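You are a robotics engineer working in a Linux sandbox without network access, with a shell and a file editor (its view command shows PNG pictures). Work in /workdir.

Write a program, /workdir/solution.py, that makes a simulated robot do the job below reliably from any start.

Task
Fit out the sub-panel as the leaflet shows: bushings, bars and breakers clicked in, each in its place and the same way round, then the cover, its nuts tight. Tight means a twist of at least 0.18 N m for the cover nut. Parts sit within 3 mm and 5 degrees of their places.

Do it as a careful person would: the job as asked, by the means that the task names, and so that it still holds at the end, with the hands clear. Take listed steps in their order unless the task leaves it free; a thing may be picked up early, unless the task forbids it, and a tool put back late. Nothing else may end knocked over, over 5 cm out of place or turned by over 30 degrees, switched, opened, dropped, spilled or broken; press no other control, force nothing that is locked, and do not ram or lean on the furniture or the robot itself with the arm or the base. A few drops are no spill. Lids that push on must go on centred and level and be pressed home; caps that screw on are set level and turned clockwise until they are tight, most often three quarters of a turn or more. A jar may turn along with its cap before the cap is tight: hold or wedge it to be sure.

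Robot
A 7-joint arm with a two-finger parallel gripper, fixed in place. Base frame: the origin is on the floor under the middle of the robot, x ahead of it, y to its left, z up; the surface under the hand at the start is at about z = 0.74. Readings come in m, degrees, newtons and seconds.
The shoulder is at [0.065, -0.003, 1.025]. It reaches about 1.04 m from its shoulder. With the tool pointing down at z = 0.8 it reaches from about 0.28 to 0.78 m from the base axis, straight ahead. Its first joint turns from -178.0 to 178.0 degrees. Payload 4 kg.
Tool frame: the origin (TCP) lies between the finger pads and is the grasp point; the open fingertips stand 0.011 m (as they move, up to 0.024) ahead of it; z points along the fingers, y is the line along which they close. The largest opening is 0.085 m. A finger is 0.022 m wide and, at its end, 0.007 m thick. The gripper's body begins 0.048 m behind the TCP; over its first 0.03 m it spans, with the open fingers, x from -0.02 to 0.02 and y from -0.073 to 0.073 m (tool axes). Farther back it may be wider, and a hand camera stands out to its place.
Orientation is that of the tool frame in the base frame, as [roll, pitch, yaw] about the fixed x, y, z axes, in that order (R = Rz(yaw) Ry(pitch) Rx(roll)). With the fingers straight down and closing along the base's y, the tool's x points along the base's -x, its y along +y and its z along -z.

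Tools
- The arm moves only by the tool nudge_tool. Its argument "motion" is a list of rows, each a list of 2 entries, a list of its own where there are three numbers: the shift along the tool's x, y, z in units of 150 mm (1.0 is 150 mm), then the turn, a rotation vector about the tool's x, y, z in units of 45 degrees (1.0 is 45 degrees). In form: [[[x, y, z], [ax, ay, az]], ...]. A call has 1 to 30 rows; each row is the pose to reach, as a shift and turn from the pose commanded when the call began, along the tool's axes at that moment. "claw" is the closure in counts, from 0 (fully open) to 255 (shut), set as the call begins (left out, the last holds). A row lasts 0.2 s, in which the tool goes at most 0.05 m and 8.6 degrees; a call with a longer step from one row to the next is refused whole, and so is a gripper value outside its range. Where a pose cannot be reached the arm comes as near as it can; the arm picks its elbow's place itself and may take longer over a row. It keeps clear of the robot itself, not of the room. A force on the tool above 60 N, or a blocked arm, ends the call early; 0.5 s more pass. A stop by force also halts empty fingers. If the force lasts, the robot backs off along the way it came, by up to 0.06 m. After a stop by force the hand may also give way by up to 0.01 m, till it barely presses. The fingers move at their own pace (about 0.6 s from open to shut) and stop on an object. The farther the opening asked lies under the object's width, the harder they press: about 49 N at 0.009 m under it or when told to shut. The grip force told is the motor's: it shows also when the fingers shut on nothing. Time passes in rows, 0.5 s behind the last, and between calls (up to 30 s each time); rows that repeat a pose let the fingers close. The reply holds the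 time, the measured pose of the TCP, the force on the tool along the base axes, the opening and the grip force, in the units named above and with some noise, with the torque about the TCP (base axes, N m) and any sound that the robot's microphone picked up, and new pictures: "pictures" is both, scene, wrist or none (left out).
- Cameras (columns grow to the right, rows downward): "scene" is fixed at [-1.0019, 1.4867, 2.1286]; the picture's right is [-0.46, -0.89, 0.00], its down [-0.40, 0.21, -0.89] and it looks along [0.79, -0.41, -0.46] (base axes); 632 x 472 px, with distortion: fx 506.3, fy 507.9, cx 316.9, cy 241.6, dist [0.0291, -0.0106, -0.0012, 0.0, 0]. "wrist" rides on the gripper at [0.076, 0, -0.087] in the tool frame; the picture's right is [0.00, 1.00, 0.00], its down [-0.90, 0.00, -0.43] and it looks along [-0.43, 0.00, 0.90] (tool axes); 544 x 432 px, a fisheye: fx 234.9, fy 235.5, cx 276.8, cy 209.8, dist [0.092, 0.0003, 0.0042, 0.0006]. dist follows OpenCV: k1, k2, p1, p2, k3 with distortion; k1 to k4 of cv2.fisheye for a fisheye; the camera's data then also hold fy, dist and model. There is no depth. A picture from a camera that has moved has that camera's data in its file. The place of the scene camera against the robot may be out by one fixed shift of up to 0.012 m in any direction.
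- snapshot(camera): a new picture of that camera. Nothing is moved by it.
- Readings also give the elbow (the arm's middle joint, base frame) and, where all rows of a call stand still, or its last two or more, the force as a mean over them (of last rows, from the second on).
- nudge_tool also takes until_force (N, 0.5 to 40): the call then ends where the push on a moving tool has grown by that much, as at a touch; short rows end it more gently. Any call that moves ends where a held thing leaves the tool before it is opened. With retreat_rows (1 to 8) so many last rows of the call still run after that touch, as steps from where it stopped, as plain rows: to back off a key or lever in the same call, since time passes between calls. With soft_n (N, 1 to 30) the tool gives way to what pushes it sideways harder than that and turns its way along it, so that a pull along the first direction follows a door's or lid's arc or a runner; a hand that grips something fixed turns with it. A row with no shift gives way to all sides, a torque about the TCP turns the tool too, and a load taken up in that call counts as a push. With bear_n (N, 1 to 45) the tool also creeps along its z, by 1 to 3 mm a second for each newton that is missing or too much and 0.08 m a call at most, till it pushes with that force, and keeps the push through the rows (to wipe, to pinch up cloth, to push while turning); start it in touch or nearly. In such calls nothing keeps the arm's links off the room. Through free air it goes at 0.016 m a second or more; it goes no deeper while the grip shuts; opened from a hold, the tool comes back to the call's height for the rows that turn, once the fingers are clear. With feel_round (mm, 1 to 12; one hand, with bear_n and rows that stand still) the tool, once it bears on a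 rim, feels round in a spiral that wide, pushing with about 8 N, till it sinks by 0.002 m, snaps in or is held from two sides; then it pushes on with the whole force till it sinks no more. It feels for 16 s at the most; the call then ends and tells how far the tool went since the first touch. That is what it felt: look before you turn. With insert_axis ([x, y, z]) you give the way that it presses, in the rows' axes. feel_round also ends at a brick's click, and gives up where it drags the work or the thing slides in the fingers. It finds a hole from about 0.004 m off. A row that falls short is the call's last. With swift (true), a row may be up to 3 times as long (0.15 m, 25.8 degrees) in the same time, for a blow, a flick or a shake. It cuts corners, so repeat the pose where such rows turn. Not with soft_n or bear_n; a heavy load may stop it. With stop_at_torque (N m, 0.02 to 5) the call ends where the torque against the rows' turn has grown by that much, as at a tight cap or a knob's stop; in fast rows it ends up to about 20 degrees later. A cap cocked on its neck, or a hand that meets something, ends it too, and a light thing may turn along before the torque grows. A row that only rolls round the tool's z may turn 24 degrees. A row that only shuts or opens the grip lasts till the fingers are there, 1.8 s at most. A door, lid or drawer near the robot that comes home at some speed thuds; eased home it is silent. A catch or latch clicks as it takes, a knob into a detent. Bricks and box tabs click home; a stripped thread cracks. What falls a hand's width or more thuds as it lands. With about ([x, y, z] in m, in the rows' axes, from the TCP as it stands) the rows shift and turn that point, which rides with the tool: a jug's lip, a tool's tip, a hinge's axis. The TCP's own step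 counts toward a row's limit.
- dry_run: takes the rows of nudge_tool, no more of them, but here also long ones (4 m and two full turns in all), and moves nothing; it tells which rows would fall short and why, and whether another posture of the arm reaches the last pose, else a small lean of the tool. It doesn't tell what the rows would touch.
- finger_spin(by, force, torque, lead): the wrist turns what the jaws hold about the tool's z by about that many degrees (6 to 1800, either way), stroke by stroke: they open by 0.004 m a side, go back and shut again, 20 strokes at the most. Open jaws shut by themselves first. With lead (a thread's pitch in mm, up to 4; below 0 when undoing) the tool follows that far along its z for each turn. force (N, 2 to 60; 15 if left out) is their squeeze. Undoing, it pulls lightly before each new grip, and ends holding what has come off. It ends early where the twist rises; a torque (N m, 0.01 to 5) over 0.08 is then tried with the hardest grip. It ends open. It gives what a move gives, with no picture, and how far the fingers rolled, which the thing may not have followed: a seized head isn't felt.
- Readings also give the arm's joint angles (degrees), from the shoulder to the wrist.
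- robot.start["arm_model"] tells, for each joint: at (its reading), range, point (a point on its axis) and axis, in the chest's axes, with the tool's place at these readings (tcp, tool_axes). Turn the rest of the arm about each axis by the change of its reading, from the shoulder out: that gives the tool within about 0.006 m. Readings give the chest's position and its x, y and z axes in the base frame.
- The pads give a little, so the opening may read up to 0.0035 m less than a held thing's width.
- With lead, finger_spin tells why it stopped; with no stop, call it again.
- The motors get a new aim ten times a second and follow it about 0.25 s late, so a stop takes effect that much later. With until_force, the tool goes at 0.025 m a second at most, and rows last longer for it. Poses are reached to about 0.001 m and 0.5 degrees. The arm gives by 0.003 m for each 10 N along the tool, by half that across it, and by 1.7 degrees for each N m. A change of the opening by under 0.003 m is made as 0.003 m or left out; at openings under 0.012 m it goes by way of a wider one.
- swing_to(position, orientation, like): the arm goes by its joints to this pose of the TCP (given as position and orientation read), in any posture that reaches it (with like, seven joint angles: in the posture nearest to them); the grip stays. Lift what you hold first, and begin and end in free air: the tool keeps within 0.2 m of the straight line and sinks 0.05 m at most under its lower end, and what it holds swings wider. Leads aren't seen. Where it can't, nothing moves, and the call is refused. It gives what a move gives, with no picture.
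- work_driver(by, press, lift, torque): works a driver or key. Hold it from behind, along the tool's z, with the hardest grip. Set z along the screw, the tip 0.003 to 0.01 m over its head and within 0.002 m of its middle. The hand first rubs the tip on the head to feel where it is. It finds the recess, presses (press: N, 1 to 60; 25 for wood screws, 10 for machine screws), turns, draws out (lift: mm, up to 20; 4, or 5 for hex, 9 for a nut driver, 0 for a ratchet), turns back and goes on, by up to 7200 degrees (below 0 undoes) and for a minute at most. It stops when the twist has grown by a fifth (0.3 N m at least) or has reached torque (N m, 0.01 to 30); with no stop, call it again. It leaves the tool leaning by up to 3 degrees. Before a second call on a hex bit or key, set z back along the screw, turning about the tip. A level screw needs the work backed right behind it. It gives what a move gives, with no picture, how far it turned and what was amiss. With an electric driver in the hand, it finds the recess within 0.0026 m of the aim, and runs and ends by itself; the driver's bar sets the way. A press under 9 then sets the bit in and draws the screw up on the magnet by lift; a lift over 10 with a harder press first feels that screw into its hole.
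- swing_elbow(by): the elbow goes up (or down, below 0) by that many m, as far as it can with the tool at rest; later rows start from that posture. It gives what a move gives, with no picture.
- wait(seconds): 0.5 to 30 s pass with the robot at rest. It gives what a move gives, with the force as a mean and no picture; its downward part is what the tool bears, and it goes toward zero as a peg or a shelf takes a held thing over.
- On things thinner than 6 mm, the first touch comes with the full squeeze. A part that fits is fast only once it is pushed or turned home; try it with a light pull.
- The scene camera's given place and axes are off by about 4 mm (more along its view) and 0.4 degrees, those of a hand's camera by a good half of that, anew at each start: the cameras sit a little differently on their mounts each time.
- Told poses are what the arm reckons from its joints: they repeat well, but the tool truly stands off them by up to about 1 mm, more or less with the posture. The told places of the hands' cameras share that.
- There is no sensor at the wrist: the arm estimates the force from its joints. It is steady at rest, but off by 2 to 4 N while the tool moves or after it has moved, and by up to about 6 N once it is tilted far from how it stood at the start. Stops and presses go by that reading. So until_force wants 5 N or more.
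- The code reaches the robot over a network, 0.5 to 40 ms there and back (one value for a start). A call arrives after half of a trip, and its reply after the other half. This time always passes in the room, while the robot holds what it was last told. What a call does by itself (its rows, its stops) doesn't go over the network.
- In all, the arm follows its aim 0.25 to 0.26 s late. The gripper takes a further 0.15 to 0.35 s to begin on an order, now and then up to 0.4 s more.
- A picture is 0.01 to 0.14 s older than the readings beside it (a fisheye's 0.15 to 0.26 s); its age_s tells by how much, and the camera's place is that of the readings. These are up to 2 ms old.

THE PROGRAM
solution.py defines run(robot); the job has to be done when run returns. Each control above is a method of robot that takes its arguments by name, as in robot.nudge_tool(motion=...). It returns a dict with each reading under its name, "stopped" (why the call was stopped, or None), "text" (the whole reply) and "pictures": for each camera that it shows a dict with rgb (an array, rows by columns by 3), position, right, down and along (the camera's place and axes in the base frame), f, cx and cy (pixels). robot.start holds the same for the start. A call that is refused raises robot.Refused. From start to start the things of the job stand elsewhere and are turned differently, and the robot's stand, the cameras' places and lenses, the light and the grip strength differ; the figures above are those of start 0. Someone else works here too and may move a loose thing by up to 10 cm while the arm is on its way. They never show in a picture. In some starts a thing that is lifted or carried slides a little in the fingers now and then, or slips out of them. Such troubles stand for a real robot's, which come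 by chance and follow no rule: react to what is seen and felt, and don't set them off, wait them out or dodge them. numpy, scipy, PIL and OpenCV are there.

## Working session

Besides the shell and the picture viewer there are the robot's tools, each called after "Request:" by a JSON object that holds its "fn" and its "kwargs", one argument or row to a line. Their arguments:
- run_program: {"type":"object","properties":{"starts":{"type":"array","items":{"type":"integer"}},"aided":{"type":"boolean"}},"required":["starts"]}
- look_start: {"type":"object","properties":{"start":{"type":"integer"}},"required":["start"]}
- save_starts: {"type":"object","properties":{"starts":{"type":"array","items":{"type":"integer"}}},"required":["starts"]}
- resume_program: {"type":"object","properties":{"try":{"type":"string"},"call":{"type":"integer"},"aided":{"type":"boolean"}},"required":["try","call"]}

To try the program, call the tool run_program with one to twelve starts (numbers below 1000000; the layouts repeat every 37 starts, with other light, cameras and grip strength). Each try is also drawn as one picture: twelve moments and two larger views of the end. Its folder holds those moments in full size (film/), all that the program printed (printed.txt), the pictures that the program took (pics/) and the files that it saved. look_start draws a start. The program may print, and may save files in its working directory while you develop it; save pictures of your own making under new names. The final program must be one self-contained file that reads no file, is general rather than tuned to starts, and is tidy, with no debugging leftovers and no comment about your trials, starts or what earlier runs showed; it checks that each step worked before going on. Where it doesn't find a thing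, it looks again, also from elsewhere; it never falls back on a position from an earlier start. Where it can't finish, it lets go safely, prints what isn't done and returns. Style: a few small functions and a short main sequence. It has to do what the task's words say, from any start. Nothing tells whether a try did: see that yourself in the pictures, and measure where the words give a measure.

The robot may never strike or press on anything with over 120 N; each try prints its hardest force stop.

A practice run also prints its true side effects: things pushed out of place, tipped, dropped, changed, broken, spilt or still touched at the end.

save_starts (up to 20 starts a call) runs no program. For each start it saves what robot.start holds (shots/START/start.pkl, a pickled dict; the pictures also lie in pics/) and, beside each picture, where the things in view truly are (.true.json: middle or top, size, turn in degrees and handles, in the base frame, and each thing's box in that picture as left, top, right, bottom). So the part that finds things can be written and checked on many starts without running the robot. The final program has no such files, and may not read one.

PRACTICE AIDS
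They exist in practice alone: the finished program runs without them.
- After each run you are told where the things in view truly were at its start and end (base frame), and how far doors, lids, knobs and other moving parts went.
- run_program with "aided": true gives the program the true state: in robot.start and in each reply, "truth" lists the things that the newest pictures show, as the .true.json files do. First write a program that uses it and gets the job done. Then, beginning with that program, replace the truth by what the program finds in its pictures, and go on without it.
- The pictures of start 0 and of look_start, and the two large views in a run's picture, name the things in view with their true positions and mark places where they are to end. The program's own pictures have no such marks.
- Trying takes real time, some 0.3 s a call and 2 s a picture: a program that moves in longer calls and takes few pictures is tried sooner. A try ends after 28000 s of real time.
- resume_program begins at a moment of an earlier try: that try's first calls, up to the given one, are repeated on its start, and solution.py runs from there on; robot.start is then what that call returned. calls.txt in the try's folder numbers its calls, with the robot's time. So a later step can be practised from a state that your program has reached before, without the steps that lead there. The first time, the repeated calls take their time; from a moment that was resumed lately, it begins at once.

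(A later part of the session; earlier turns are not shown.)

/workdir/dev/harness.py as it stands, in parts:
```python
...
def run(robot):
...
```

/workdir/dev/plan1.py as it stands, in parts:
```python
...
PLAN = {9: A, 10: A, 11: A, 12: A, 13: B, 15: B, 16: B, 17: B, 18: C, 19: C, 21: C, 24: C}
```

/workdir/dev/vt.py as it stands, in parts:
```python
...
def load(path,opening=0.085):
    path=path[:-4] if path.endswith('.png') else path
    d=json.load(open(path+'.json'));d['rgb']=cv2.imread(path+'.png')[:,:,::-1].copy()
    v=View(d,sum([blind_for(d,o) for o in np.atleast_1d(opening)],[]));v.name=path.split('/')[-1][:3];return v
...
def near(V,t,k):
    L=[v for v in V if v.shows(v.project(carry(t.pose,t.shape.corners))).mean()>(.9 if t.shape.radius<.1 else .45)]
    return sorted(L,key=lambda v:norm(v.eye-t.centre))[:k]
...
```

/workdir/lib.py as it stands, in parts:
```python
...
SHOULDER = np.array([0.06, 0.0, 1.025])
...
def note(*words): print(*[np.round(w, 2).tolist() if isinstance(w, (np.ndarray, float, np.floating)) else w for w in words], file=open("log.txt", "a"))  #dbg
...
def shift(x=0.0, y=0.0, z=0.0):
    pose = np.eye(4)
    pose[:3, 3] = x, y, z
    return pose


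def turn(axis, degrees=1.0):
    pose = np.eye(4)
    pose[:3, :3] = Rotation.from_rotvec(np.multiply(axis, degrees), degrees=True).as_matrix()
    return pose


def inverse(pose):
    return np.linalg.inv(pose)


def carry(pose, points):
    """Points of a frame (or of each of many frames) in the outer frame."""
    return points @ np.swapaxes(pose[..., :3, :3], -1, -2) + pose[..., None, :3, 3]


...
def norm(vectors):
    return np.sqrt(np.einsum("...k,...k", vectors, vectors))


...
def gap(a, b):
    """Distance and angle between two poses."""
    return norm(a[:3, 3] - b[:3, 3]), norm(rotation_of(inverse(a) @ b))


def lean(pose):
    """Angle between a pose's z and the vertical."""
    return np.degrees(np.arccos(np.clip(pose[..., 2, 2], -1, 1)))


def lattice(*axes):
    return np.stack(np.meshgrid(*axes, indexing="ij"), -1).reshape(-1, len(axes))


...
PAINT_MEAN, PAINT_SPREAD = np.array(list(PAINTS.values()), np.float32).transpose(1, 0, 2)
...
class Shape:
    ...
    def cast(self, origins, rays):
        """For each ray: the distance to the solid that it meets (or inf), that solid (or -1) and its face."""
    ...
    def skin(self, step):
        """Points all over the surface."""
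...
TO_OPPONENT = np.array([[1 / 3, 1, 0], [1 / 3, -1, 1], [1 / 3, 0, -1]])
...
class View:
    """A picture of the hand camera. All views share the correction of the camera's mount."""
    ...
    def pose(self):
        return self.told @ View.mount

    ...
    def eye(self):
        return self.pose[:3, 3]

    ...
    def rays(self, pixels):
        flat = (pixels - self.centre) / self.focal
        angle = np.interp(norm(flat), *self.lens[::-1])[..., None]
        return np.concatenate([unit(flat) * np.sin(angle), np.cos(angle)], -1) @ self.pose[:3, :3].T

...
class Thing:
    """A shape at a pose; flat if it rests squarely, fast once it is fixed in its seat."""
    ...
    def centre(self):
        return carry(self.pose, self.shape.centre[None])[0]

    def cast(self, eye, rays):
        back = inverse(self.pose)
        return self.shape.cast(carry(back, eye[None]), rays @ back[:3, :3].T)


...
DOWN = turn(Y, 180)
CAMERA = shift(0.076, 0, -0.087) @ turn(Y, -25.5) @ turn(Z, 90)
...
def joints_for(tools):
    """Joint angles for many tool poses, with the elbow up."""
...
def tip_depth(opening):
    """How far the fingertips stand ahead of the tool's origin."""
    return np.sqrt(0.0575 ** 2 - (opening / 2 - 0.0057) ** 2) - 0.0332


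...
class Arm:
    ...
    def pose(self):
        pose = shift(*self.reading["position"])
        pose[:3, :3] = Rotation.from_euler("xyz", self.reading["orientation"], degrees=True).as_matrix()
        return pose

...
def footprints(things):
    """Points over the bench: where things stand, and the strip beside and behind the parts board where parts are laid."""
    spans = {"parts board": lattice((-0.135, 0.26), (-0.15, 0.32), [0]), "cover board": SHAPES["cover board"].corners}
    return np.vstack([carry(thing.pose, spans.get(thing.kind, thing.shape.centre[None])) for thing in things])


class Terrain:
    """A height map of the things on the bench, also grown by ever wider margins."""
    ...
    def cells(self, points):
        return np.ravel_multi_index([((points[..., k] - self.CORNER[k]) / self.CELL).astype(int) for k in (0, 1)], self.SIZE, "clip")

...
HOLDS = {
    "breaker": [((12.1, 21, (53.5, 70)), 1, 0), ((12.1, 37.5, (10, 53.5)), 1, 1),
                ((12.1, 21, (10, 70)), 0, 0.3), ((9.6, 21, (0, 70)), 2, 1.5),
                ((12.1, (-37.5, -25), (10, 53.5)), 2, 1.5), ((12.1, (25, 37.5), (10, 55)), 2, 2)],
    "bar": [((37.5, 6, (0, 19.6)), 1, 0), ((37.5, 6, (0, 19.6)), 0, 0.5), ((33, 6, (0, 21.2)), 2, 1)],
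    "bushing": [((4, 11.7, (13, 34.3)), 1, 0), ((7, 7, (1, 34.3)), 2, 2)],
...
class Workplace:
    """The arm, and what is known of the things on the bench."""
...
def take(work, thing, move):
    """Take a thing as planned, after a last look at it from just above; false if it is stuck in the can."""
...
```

```bash
cd /workdir && cat > dev/fake.py <<'E'
# crude kinematic stand-in for the robot, to smoke-test control flow offline: fake.py layout step:drops ...
import sys,os,pickle,json,time,shutil
s=int(sys.argv[1]);d=f'/workdir/tmp/fake_start{s}';shutil.rmtree(d,ignore_errors=True);os.makedirs(d);os.chdir(d)
exec(open('/workdir/lib.py').read()+open('/workdir/src/z_job.py').read())
SEED,LIMIT=int(os.environ.get('SEED',0)),1e9;PLAN={s:[tuple(map(int,a.split(':'))) for a in sys.argv[2:]]}
exec(open('/workdir/dev/harness.py').read())
TRUE=[Thing(k,p) for k,p,_ in pickle.load(open(f'/workdir/tmp/flat{s}.pkl','rb'))[1]]
CAM=dict(f=234.9,fy=235.5,cx=276.8,cy=209.8,dist=[0.092,0.0003,0.0042,0.0006])
rng=np.random.default_rng(SEED)
def render(tool,things):
    c=tool@CAMERA;p=dict(CAM,position=c[:3,3],right=c[:3,0],down=c[:3,1],along=c[:3,2],rgb=np.zeros((432,544,3),np.uint8))
    m,View.mount=View.mount,np.eye(4);v=View(p);rays=v.rays(lattice(np.arange(432.),np.arange(544.))[:,::-1]);View.mount=m
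    depth,paint=np.full(len(rays),np.inf),np.full(len(rays),0);shade=np.zeros(len(rays))
    for t in things:
        to=t.centre-c[:3,3];near=np.flatnonzero(to@to-np.maximum(rays@to,0)**2<t.shape.radius**2)
        if len(near):
            dd,so,fa=t.cast(c[:3,3],rays[near]);n=dd<depth[near];depth[near[n]]=dd[n];paint[near[n]]=t.shape.paint[so[n]];shade[near[n]]=np.array([-.2,0,.2])[fa[n]]+.08*(so[n]%3-1)
    f=PAINT_MEAN[paint];l=np.exp(f[:,0]+shade);o=np.c_[l-.07,f[:,1]*l,f[:,2]*l]
    p['rgb']=cv2.GaussianBlur(np.clip(o@np.linalg.inv(TO_OPPONENT)*140+rng.normal(0,2,(len(o),3)),0,255).astype(np.uint8).reshape(432,544,3),(0,0),.7);return p
def settle_thing(t,others):
    T=Terrain(others);S=t.shape;P=S.skin(max(.003,S.radius/25))-S.centre;R=Rotation.from_matrix(t.pose[:3,:3]);xy=t.centre[:2]
    def h(R,xy):
        Q=R.apply(P);Q[:,:2]+=xy;return (T.heights.take(T.cells(Q))-Q[:,2]).max()
    z=h(R,xy);bad=0
    if t.centre[2]-z>.01 and t.kind!='cover': R=Rotation.from_rotvec(rng.normal(0,.7,3))*R;z=h(R,xy)
    for i in range(3000):
        R2=Rotation.from_rotvec(rng.normal(0,.035 if bad<150 else .01,3))*R;xy2=xy+rng.normal(0,.001,2);z2=h(R2,xy2)
        if z2<z-2e-5-.1*norm(xy2-xy): R,xy,z,bad=R2,xy2,z2,0
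        else: bad+=1
        if bad>300: break
    t.pose=shift(*xy,z)@turn(R.as_rotvec(degrees=True))@shift(*-S.centre);note('   TRUE',t.kind,t.centre*1000,lean(t.pose))
class Robot:
    class Refused(Exception): pass
    def __init__(s): s.tool=shift(.2775,.3963,.9924)@DOWN@turn(Z,180)@turn(Z,180);s.w=.085;s.held=None;s.t=0;s.start=s.read()
    def read(s,**k):
        s.t+=1;j=joints_for(s.tool[None])[0]
        if s.held: s.held.pose=s.tool@s.rel
        return dict(t=s.t,position=s.tool[:3,3].copy(),orientation=Rotation.from_matrix(s.tool[:3,:3]).as_euler('xyz',degrees=True),force=[0,0,0],torque=[0,0,0],width=s.w,stopped=None,elbow=SHOULDER+Z*.4,**{'joint angles':j},**k)
    def swing_to(s,position,orientation,like): s.tool=shift(*position);s.tool[:3,:3]=Rotation.from_euler('xyz',orientation,degrees=True).as_matrix();return s.read()
    def nudge_tool(s,motion,claw=None,pictures=None,bear_n=None,**k):
        M=np.array(motion);P=[np.eye(4)]+[shift(*m[0]*.15)@turn(m[1]*45) for m in M]
        if len(M)>30 or any(d>.0501 or a>8.61 for d,a in itertools.starmap(gap,itertools.pairwise(P))): raise s.Refused('rows')
        if claw is not None:
            w=.085*(1-claw/255)
            if w>s.w and s.held:
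                t,s.held=s.held,None
                if not getattr(t,'seated',0): settle_thing(t,[o for o in TRUE if o is not t])
            if w<s.w and not s.held:
                for t in TRUE:
                    if t.kind.split()[-1] in HOLDS:
                        q=carry(inverse(s.tool)@t.pose,t.shape.skin(.002));q=q[(abs(q[:,0])<.011)&(q[:,2]<tip_depth(min(s.w,.08)))&(q[:,2]>-.03)]
                        if len(q) and abs(q[:,1]).max()<s.w/2+.001 and np.ptp(q[:,1])>w: s.held,s.rel,s.w=t,shift(y=-(q[:,1].max()+q[:,1].min())/2)@inverse(s.tool)@t.pose,np.ptp(q[:,1])-.001;t.seated=0;break
            if not s.held: s.w=w
        s.tool=s.tool@P[-1];r=s.read()
        if bear_n and s.held and bear_n>3:
            seat=min((TRUE[0].pose@shift(*np.divide(p,1000)) for k,p,_ in STEPS if k==s.held.kind),key=lambda p:gap(p,s.held.pose)[0])
            if norm((seat-s.held.pose)[:2,3])<.002: s.tool=shift(z=(seat-s.held.pose)[2,3])@s.tool;s.held.seated=1;r=s.read(heard='snap')
        if pictures: r['pictures']={'wrist':render(s.tool,TRUE)}
        return r
def quick_survey(work):
    work.things=[Thing(t.kind,t.pose.copy()) for t in TRUE];work.can=work.things[0]
    for t in work.things: t.flat=True
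    work.bench=footprints(work.things);return True
Workplace.survey=quick_survey
STEPS=[(k,p,(lambda w,t:None) if f is tighten else f) for k,p,f in STEPS]
run(Robot())
E
export OMP_NUM_THREADS=1 OPENBLAS_NUM_THREADS=1; (timeout 560 python3 dev/fake.py 3 0:2 3:2 5:1 6:1 7:1 & timeout 560 python3 dev/fake.py 4 12:2 13:2 14:2 15:1; wait); cat tmp/fake_start3/log.txt tmp/fake_start4/log.txt | grep -v "hover\|  can \|aligned\|entered\|press\|  hold\|  grip\|  put" | cut -c1-170
```

```text
STEP 0 call 0 t 1
  found bushing [591.64, 132.23, 762.7] lean 0.0 True share 0.82 gain 2.04
  inspected [-0.1 -0.  -0. ] [ 0.  0. -0.]
 move bushing call 4 t 5 cost 1.33 True w 23.4 tilt 0.0 0.0 9.5 [425.27, 446.82, 800.63]
   TRUE bushing [527.91, 298.66, 753.61] 97.01
DROP can bushing call 16 [83.0, -111.0, 122.0] 
TROUBLE call 16: forced drop 16
  lost bushing [497.47, 363.25, 892.71]
  search bushing [497.47, 363.25, 826.7]
  found bushing [528.1, 298.58, 753.17] lean 97.0 True share 0.75 gain 2.2
  found bushing [535.17, 188.9, 762.73] lean 0.0 True share 0.82 gain 2.01
  inspected [0. 0. 0.] [ 0.  0. -0.]
 move bushing call 32 t 33 cost 1.33 True w 23.4 tilt 0.0 0.0 9.5 [425.27, 446.82, 800.63]
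   TRUE bushing [527.63, 220.55, 759.61] 97.16
DROP any bushing call 44 [134.0, -168.0, 92.0] 
TROUBLE call 44: forced drop 44
  lost bushing [512.71, 289.22, 883.6]
  search bushing [512.71, 289.22, 779.55]
  found bushing [527.75, 220.54, 759.47] lean 97.0 True share 0.76 gain 2.22
  found bushing [648.29, 75.63, 762.72] lean 0.0 True share 0.81 gain 2.0
  inspected [-0.  0.  0.] [ 0.  -0.  -0.1]
 move bushing call 60 t 61 cost 1.33 True w 23.4 tilt 0.0 0.0 9.5 [425.27, 446.82, 800.63]
    ! 73 snap  [0, 0, 0]
OK 0 real 36 cpu 36
STEP 3 call 76 t 78
  found ground bar [695.06, 125.22, 756.51] lean 0.0 True share 0.83 gain 1.01
  inspected [ 0.   0.1 -0.1] [ -0.   0. 180.]
 move ground bar call 80 t 82 cost 6.72 True w 75.0 tilt 15.0 15.0 9.5 [594.94, 489.64, 796.94]
   TRUE ground bar [642.09, 383.41, 775.36] 90.0
DROP can ground bar call 92 [148.0, 21.0, 116.0] snap
TROUBLE call 92: forced drop 92
  lost ground bar [630.14, 424.91, 872.03]
  search ground bar [634.68, 430.57, 820.65]
  found ground bar [642.28, 383.46, 775.4] lean 89.8 False share 0.78 gain 0.88
  found ground bar [642.07, 383.37, 775.44] lean 89.62 False share 0.77 gain 0.95
  inspected [-0.3 -0.   0. ] [-123.8 -130.5    0.9]
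 move ground bar call 112 t 114 cost 26.83 False w 21.2 tilt 29.47 30.0 9.5 [730.36, -55.09, 768.69]
   TRUE ground bar [629.91, 384.59, 746.13] 90.1
DROP any ground bar call 122 [150.0, 5.0, 80.0] snap
TROUBLE call 122: forced drop 122
  lost ground bar [639.67, 385.98, 873.84]
  search ground bar [642.08, 383.34, 775.42]
  found ground bar [629.98, 384.61, 746.05] lean 90.0 True share 0.77 gain 0.89
  found ground bar [629.85, 384.65, 746.19] lean 90.0 True share 0.82 gain 0.94
  inspected [-0.1  0.1  0.1] [ 0.  -0.   0.2]
 move ground bar call 138 t 140 cost inf True w 12.0 tilt 90.0 90.0 4.5 [0.0, 0.0, 0.0]
  found arc fault breaker [662.02, 349.79, 785.53] lean 0.0 True share 0.81 gain 1.0
  inspected [-0. -0.  0.] [-0.  -0.  -0.1]
 park arc fault breaker 0.37
   TRUE arc fault breaker [426.11, 292.01, 779.53] 0.14
  found ground bar [629.89, 384.6, 746.12] lean 90.0 True share 0.83 gain 0.93
  inspected [ 0.  -0.1 -0.1] [-0.  -0.  -0.1]
 move ground bar call 160 t 162 cost inf True w 12.0 tilt 90.0 90.0 4.5 [0.0, 0.0, 0.0]
  found outlet breaker [698.67, 312.78, 785.45] lean 0.0 True share 0.83 gain 0.93
  inspected [ 0.   0.1 -0.1] [-0. -0.  0.]
 park outlet breaker 0.54
   TRUE outlet breaker [745.92, -25.99, 779.56] 0.26
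  found ground bar [629.91, 384.63, 746.1] lean 90.0 True share 0.83 gain 0.94
  inspected [ 0.  0. -0.] [0. 0. 0.]
 move ground bar call 181 t 183 cost inf True w 12.0 tilt 90.0 90.0 4.5 [0.0, 0.0, 0.0]
 pinch inf 0
TROUBLE call 181: the ground bar cannot be taken
  found ground bar [629.91, 384.57, 746.06] lean 90.0 True share 0.79 gain 0.95
  inspected [-0.  -0.1 -0. ] [ 0. -0. -0.]
 move ground bar call 187 t 189 cost inf True w 12.0 tilt 90.0 90.0 4.5 [0.0, 0.0, 0.0]
 pinch inf 0
TROUBLE call 187: the ground bar cannot be taken
  found ground bar [629.87, 384.62, 746.23] lean 90.0 True share 0.81 gain 0.95
  inspected [-0.   0.1  0.2] [-138.8  114.7    0. ]
 move ground bar call 193 t 195 cost inf True w 12.0 tilt 90.0 90.0 4.5 [0.0, 0.0, 0.0]
 pinch inf 0
TROUBLE call 193: the ground bar cannot be taken
  found ground bar [629.89, 384.57, 746.09] lean 90.0 True share 0.79 gain 0.95
  inspected [ 0.  -0.1 -0.1] [-0.   0.  -0.1]
 move ground bar call 199 t 201 cost inf True w 12.0 tilt 90.0 90.0 4.5 [0.0, 0.0, 0.0]
 pinch inf 0
TROUBLE call 199: the ground bar cannot be taken
  found ground bar [629.88, 384.63, 746.22] lean 90.0 True share 0.81 gain 0.95
  inspected [-0.   0.1  0.1] [ 0.  -0.   0.1]
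 move ground bar call 205 t 207 cost inf True w 12.0 tilt 90.0 90.0 4.5 [0.0, 0.0, 0.0]
 pinch inf 0
TROUBLE call 205: the ground bar cannot be taken
  found ground bar [629.88, 384.56, 746.08] lean 90.0 True share 0.79 gain 0.94
  inspected [-0.  -0.1 -0.1] [-0.  0. -0.]
 move ground bar call 211 t 213 cost inf True w 12.0 tilt 90.0 90.0 4.5 [0.0, 0.0, 0.0]
 pinch inf 0
TROUBLE call 211: the ground bar cannot be taken
FAILED 3 Trouble('the ground bar cannot be taken') 
STEP 5 call 213 t 215
  found double breaker [643.95, 215.61, 785.54] lean 0.0 True share 0.76 gain 0.82
  inspected [ 0. -0.  0.] [-0.   0.   0.1]
 move double breaker call 217 t 219 cost 0.37 True w 42.0 tilt 0.0 0.0 9.5 [459.57, 517.63, 831.61]
   TRUE double breaker [602.11, 340.18, 850.57] 31.27
DROP can double breaker call 229 [100.0, -40.0, 145.0] snap
TROUBLE call 229: forced drop 229
  lost double breaker [555.37, 408.49, 924.87]
  search double breaker [555.38, 408.53, 801.0]
  found double breaker [602.1, 340.14, 850.56] lean 31.31 False share 0.77 gain 0.69
  found double breaker [602.13, 340.18, 850.55] lean 31.33 False share 0.79 gain 0.72
  inspected [ 0.1  0.  -0. ] [-0.  -0.1 -0. ]
 move double breaker call 251 t 253 cost 7.68 False w 75.0 tilt 25.55 15.0 9.5 [350.87, 366.13, 785.35]
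   TRUE double breaker [353.96, 367.95, 779.54] 0.09
  found double breaker [353.95, 367.95, 779.54] lean 0.0 True share 0.83 gain 0.94
  inspected [-0. -0.  0.] [-0.  0. -0.]
 move double breaker call 269 t 271 cost 0.37 True w 42.0 tilt 0.0 0.0 9.5 [459.57, 517.63, 831.61]
    ! 282 snap  [0, 0, 0]
OK 5 real 228 cpu 227
STEP 6 call 285 t 288
  found lighting breaker [590.6, 269.54, 785.56] lean 0.0 True share 0.76 gain 0.72
  inspected [-0.1 -0.   0.1] [-0.   0.   0.1]
 move lighting breaker call 289 t 292 cost 1.07 True w 42.0 tilt 0.0 0.0 9.5 [489.7, 494.31, 831.61]
   TRUE lighting breaker [614.94, 311.2, 767.68] 90.27
DROP can lighting breaker call 302 [98.0, -55.0, 145.0] snap
TROUBLE call 302: forced drop 302
  lost lighting breaker [549.85, 399.46, 925.41]
  search lighting breaker [549.85, 399.51, 801.53]
  found lighting breaker [614.91, 311.15, 767.64] lean 90.57 False share 0.77 gain 0.69
  found lighting breaker [614.94, 311.19, 767.68] lean 90.31 False share 0.76 gain 0.56
  inspected [ 0.   0.  -0.1] [0.3 0.1 0. ]
 move lighting breaker call 325 t 328 cost 18.99 False w 42.0 tilt 14.69 15.0 9.5 [336.55, 367.95, 778.25]
TROUBLE call 331: the fingers did not close on the lighting breaker
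  found lighting breaker [614.95, 311.22, 767.65] lean 90.31 False share 0.71 gain 0.51
  inspected [-0.  -0.  -0.1] [ 0.1 -0.  -0. ]
 move lighting breaker call 342 t 345 cost 18.99 False w 42.0 tilt 14.69 15.0 9.5 [336.55, 367.95, 778.25]
TROUBLE call 349: the fingers did not close on the lighting breaker
  found lighting breaker [614.93, 311.21, 767.65] lean 90.43 False share 0.76 gain 0.65
  inspected [-0. -0. -0.] [-0.1 -0.   0. ]
 move lighting breaker call 361 t 364 cost 18.99 False w 42.0 tilt 14.58 15.0 9.5 [336.55, 367.95, 778.25]
TROUBLE call 367: the fingers did not close on the lighting breaker
  found lighting breaker [614.97, 311.19, 767.67] lean 90.29 False share 0.74 gain 0.54
  inspected [-0.  -0.  -0.1] [ 0.1  0.1 -0. ]
 move lighting breaker call 379 t 382 cost 18.99 False w 42.0 tilt 14.71 15.0 9.5 [336.55, 367.95, 778.25]
TROUBLE call 385: the fingers did not close on the lighting breaker
  found lighting breaker [614.95, 311.2, 767.65] lean 90.33 False share 0.75 gain 0.59
  inspected [ 0.  -0.  -0.1] [-0.  0.  0.]
 move lighting breaker call 396 t 399 cost 18.99 False w 42.0 tilt 14.67 15.0 9.5 [336.55, 367.95, 778.25]
TROUBLE call 402: the fingers did not close on the lighting breaker
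  found lighting breaker [614.96, 311.22, 767.66] lean 90.27 False share 0.71 gain 0.51
  inspected [ 0.  -0.  -0.1] [0.1 0.1 0. ]
 move lighting breaker call 413 t 416 cost 18.99 False w 42.0 tilt 14.73 15.0 9.5 [336.55, 367.95, 778.25]
TROUBLE call 420: the fingers did not close on the lighting breaker
FAILED 6 Trouble('the fingers did not close on the lighting breaker') 
STEP 7 call 423 t 426
  found arc fault breaker [426.07, 292.0, 779.5] lean 0.0 True share 0.83 gain 1.04
  inspected [ 0.1 -0.  -0. ] [-0.  -0.  -0.1]
 move arc fault breaker call 427 t 430 cost 0.37 True w 42.0 tilt 0.0 0.0 9.5 [509.79, 478.78, 831.61]
   TRUE arc fault breaker [529.69, 393.04, 774.11] 90.12
DROP can arc fault breaker call 439 [21.0, -71.0, 151.0] snap
TROUBLE call 439: forced drop 439
  lost arc fault breaker [502.87, 427.83, 929.65]
  search arc fault breaker [502.88, 427.87, 801.6]
  found arc fault breaker [529.75, 393.03, 774.12] lean 90.34 False share 0.81 gain 0.49
  found arc fault breaker [529.8, 393.04, 774.17] lean 90.34 False share 0.83 gain 0.49
  inspected [0.1 0.  0.1] [0.1 0.  0. ]
 move arc fault breaker call 461 t 464 cost 18.29 False w 42.0 tilt 0.8 0.0 9.5 [444.08, 271.51, 780.03]
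  pull [0, 0, 0] None
   TRUE arc fault breaker [430.12, 295.42, 752.17] 90.1
  found arc fault breaker [430.11, 295.41, 752.16] lean 90.0 True share 0.82 gain 0.9
  inspected [ 0.4 -0.4  0.1] [ 0.   0.  -0.5]
 move arc fault breaker call 478 t 481 cost 9.62 False w 75.0 tilt 45.0 45.0 9.5 [426.05, 281.51, 782.24]
   TRUE arc fault breaker [426.05, 291.98, 779.54] 0.12
  found arc fault breaker [426.02, 292.02, 779.5] lean 0.0 True share 0.82 gain 0.96
  inspected [ 0.  0. -0.] [-0.  -0.  -0.1]
 move arc fault breaker call 495 t 498 cost 0.37 True w 42.0 tilt 0.0 0.0 9.5 [509.79, 478.78, 831.61]
    ! 509 snap  [0, 0, 0]
OK 7 real 414 cpu 413
STEP 12 call 0 t 1
  found cover [252.13, 723.82, 769.03] lean 0.0 True share 0.84 gain 0.81
  inspected [-0.1 -0.1  0. ] [ 0.  0. -0.]
 move cover call 4 t 5 cost 0.01 True w 9.6 tilt 0.0 0.0 9.5 [481.18, 451.04, 839.73]
TROUBLE call 10: the fingers did not close on the cover
  found cover [252.16, 723.88, 769.0] lean 0.0 True share 0.85 gain 0.81
  inspected [-0. -0.  0.] [-0.  0.  0.]
 move cover call 17 t 18 cost 0.01 True w 9.6 tilt 0.0 0.0 9.5 [481.18, 451.04, 839.73]
TROUBLE call 23: the fingers did not close on the cover
  found cover [252.15, 723.88, 769.0] lean 0.0 True share 0.85 gain 0.81
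  inspected [-0. -0.  0.] [-0. -0.  0.]
 move cover call 30 t 31 cost 0.01 True w 9.6 tilt 0.0 0.0 9.5 [481.18, 451.04, 839.73]
TROUBLE call 36: the fingers did not close on the cover
  found cover [252.15, 723.88, 769.0] lean 0.0 True share 0.85 gain 0.81
  inspected [-0. -0.  0.] [-0. -0.  0.]
 move cover call 43 t 44 cost 0.01 True w 9.6 tilt 0.0 0.0 9.5 [481.18, 451.04, 839.73]
TROUBLE call 49: the fingers did not close on the cover
  found cover [252.16, 723.88, 769.0] lean 0.0 True share 0.85 gain 0.81
  inspected [-0. -0.  0.] [-0. -0.  0.]
 move cover call 56 t 57 cost 0.01 True w 9.6 tilt 0.0 0.0 9.5 [481.18, 451.04, 839.73]
TROUBLE call 62: the fingers did not close on the cover
  found cover [252.15, 723.88, 769.0] lean 0.0 True share 0.85 gain 0.81
  inspected [-0. -0.  0.] [-0. -0.  0.]
 move cover call 69 t 70 cost 0.01 True w 9.6 tilt 0.0 0.0 9.5 [481.18, 451.04, 839.73]
TROUBLE call 75: the fingers did not close on the cover
FAILED 12 Trouble('the fingers did not close on the cover') 
STEP 13 call 78 t 79
  found nut [104.56, 607.03, 753.5] lean 0.0 True share 0.87 gain 0.74
  inspected [-0.  0. -0.] [-0.  0.  0.]
 move nut call 82 t 83 cost 0.0 True w 26.0 tilt 0.0 0.0 9.5 [374.34, 501.57, 840.84]
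   TRUE nut [104.52, 608.81, 753.58] 0.62
DROP any nut call 93 [-347.0, -214.0, 48.0] 
TROUBLE call 93: forced drop 93
  lost nut [149.5, 599.5, 809.02]
  search nut [149.5, 599.5, 753.5]
  found nut [104.42, 608.87, 753.52] lean 0.0 True share 0.86 gain 0.7
  found nut [104.46, 608.8, 753.49] lean 0.0 True share 0.87 gain 0.75
  inspected [ 0.  -0.1 -0. ] [ -0.    0.  164.1]
 move nut call 112 t 113 cost 0.0 True w 26.0 tilt 0.0 0.0 9.5 [374.34, 501.57, 840.84]
   TRUE nut [393.85, 519.34, 749.56] 0.46
DROP sink nut call 125 [-108.0, -93.0, 108.0] 
TROUBLE call 125: forced drop 125
  lost nut [374.32, 501.54, 864.04]
  search nut [374.33, 501.54, 829.89]
  found nut [393.62, 519.64, 747.76] lean 0.0 True share 0.82 gain 0.43
  found nut [393.77, 519.51, 748.0] lean 0.0 True share 0.82 gain 0.52
  inspected [ 0.1 -0.1  0.2] [   0.    -0.  -137.1]
 move nut call 145 t 146 cost inf True w 26.0 tilt 90.0 90.0 4.5 [0.0, 0.0, 0.0]
 pinch inf 0
TROUBLE call 145: the nut cannot be taken
  found nut [393.49, 519.4, 747.73] lean 0.0 True share 0.82 gain 0.54
  inspected [-0.3 -0.1 -0.3] [ 0. -0. -0.]
 move nut call 151 t 152 cost inf True w 26.0 tilt 90.0 90.0 4.5 [0.0, 0.0, 0.0]
 pinch inf 0
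TROUBLE call 151: the nut cannot be taken
  found nut [393.76, 519.59, 748.02] lean 0.0 True share 0.82 gain 0.51
  inspected [0.3 0.2 0.3] [-0.  0.  0.]
 move nut call 157 t 158 cost inf True w 26.0 tilt 90.0 90.0 4.5 [0.0, 0.0, 0.0]
 pinch inf 0
TROUBLE call 157: the nut cannot be taken
  found nut [393.56, 519.4, 747.73] lean 0.0 True share 0.83 gain 0.53
  inspected [-0.2 -0.2 -0.3] [ 0. -0.  0.]
 move nut call 163 t 164 cost inf True w 26.0 tilt 90.0 90.0 4.5 [0.0, 0.0, 0.0]
 pinch inf 0
TROUBLE call 163: the nut cannot be taken
  found nut [393.78, 519.58, 748.03] lean 0.0 True share 0.83 gain 0.48
  inspected [0.2 0.2 0.3] [-0.  0. -0.]
 move nut call 169 t 170 cost inf True w 26.0 tilt 90.0 90.0 4.5 [0.0, 0.0, 0.0]
 pinch inf 0
TROUBLE call 169: the nut cannot be taken
  found nut [393.53, 519.42, 747.73] lean 0.0 True share 0.83 gain 0.53
  inspected [-0.2 -0.2 -0.3] [ 0.  0. -0.]
 move nut call 175 t 176 cost inf True w 26.0 tilt 90.0 90.0 4.5 [0.0, 0.0, 0.0]
 pinch inf 0
TROUBLE call 175: the nut cannot be taken
FAILED 13 Trouble('the nut cannot be taken') 
STEP 14 call 177 t 178
  found nut [393.79, 519.59, 748.02] lean 0.0 True share 0.83 gain 0.46
  inspected [0.3 0.2 0.3] [-0.   0.  -0.1]
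 move nut call 181 t 182 cost inf True w 26.0 tilt 90.0 90.0 4.5 [0.0, 0.0, 0.0]
 pinch inf 0
TROUBLE call 181: the nut cannot be taken
  found nut [393.53, 519.43, 747.73] lean 0.0 True share 0.83 gain 0.49
  inspected [-0.3 -0.2 -0.3] [ 0. -0. -0.]
 move nut call 187 t 188 cost inf True w 26.0 tilt 90.0 90.0 4.5 [0.0, 0.0, 0.0]
 pinch inf 0
TROUBLE call 187: the nut cannot be taken
  found nut [393.78, 519.56, 748.0] lean 0.0 True share 0.82 gain 0.42
  inspected [0.2 0.1 0.3] [-0.  0. -0.]
 move nut call 193 t 194 cost inf True w 26.0 tilt 90.0 90.0 4.5 [0.0, 0.0, 0.0]
 pinch inf 0
TROUBLE call 193: the nut cannot be taken
  found nut [393.52, 519.42, 747.73] lean 0.0 True share 0.83 gain 0.47
  inspected [-0.3 -0.1 -0.3] [ 0.  -0.   0.2]
 move nut call 199 t 200 cost inf True w 26.0 tilt 90.0 90.0 4.5 [0.0, 0.0, 0.0]
 pinch inf 0
TROUBLE call 199: the nut cannot be taken
  found nut [393.77, 519.58, 748.01] lean 0.0 True share 0.83 gain 0.43
  inspected [0.3 0.2 0.3] [-0.  0. -0.]
 move nut call 205 t 206 cost inf True w 26.0 tilt 90.0 90.0 4.5 [0.0, 0.0, 0.0]
 pinch inf 0
TROUBLE call 205: the nut cannot be taken
  found nut [393.52, 519.42, 747.72] lean 0.0 True share 0.83 gain 0.48
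  inspected [-0.3 -0.2 -0.3] [ 0. -0. -0.]
 move nut call 211 t 212 cost inf True w 26.0 tilt 90.0 90.0 4.5 [0.0, 0.0, 0.0]
 pinch inf 0
TROUBLE call 211: the nut cannot be taken
FAILED 14 Trouble('the nut cannot be taken') 
STEP 15 call 213 t 214
  found nut [393.77, 519.55, 748.0] lean 0.0 True share 0.82 gain 0.44
  inspected [0.3 0.1 0.3] [-0.  0.  0.]
 move nut call 217 t 218 cost inf True w 26.0 tilt 90.0 90.0 4.5 [0.0, 0.0, 0.0]
 pinch inf 0
TROUBLE call 217: the nut cannot be taken
  found nut [393.51, 519.41, 747.72] lean 0.0 True share 0.83 gain 0.47
  inspected [-0.3 -0.1 -0.3] [ 0. -0. -0.]
 move nut call 223 t 224 cost inf True w 26.0 tilt 90.0 90.0 4.5 [0.0, 0.0, 0.0]
 pinch inf 0
TROUBLE call 223: the nut cannot be taken
  found nut [393.77, 519.59, 748.01] lean 0.0 True share 0.82 gain 0.44
  inspected [0.3 0.2 0.3] [-0.  0. -0.]
 move nut call 229 t 230 cost inf True w 26.0 tilt 90.0 90.0 4.5 [0.0, 0.0, 0.0]
 pinch inf 0
TROUBLE call 229: the nut cannot be taken
  found nut [393.55, 519.41, 747.73] lean 0.0 True share 0.83 gain 0.48
  inspected [-0.2 -0.2 -0.3] [ 0.  -0.   0.1]
 move nut call 235 t 236 cost inf True w 26.0 tilt 90.0 90.0 4.5 [0.0, 0.0, 0.0]
 pinch inf 0
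TROUBLE call 235: the nut cannot be taken
  found nut [393.76, 519.59, 748.02] lean 0.0 True share 0.82 gain 0.43
  inspected [0.2 0.2 0.3] [-0.   0.  -0.1]
 move nut call 241 t 242 cost inf True w 26.0 tilt 90.0 90.0 4.5 [0.0, 0.0, 0.0]
 pinch inf 0
TROUBLE call 241: the nut cannot be taken
  found nut [393.55, 519.37, 747.72] lean 0.0 True share 0.83 gain 0.46
  inspected [-0.2 -0.2 -0.3] [ 0. -0. -0.]
 move nut call 247 t 248 cost inf True w 26.0 tilt 90.0 90.0 4.5 [0.0, 0.0, 0.0]
 pinch inf 0
TROUBLE call 247: the nut cannot be taken
FAILED 15 Trouble('the nut cannot be taken') 
```

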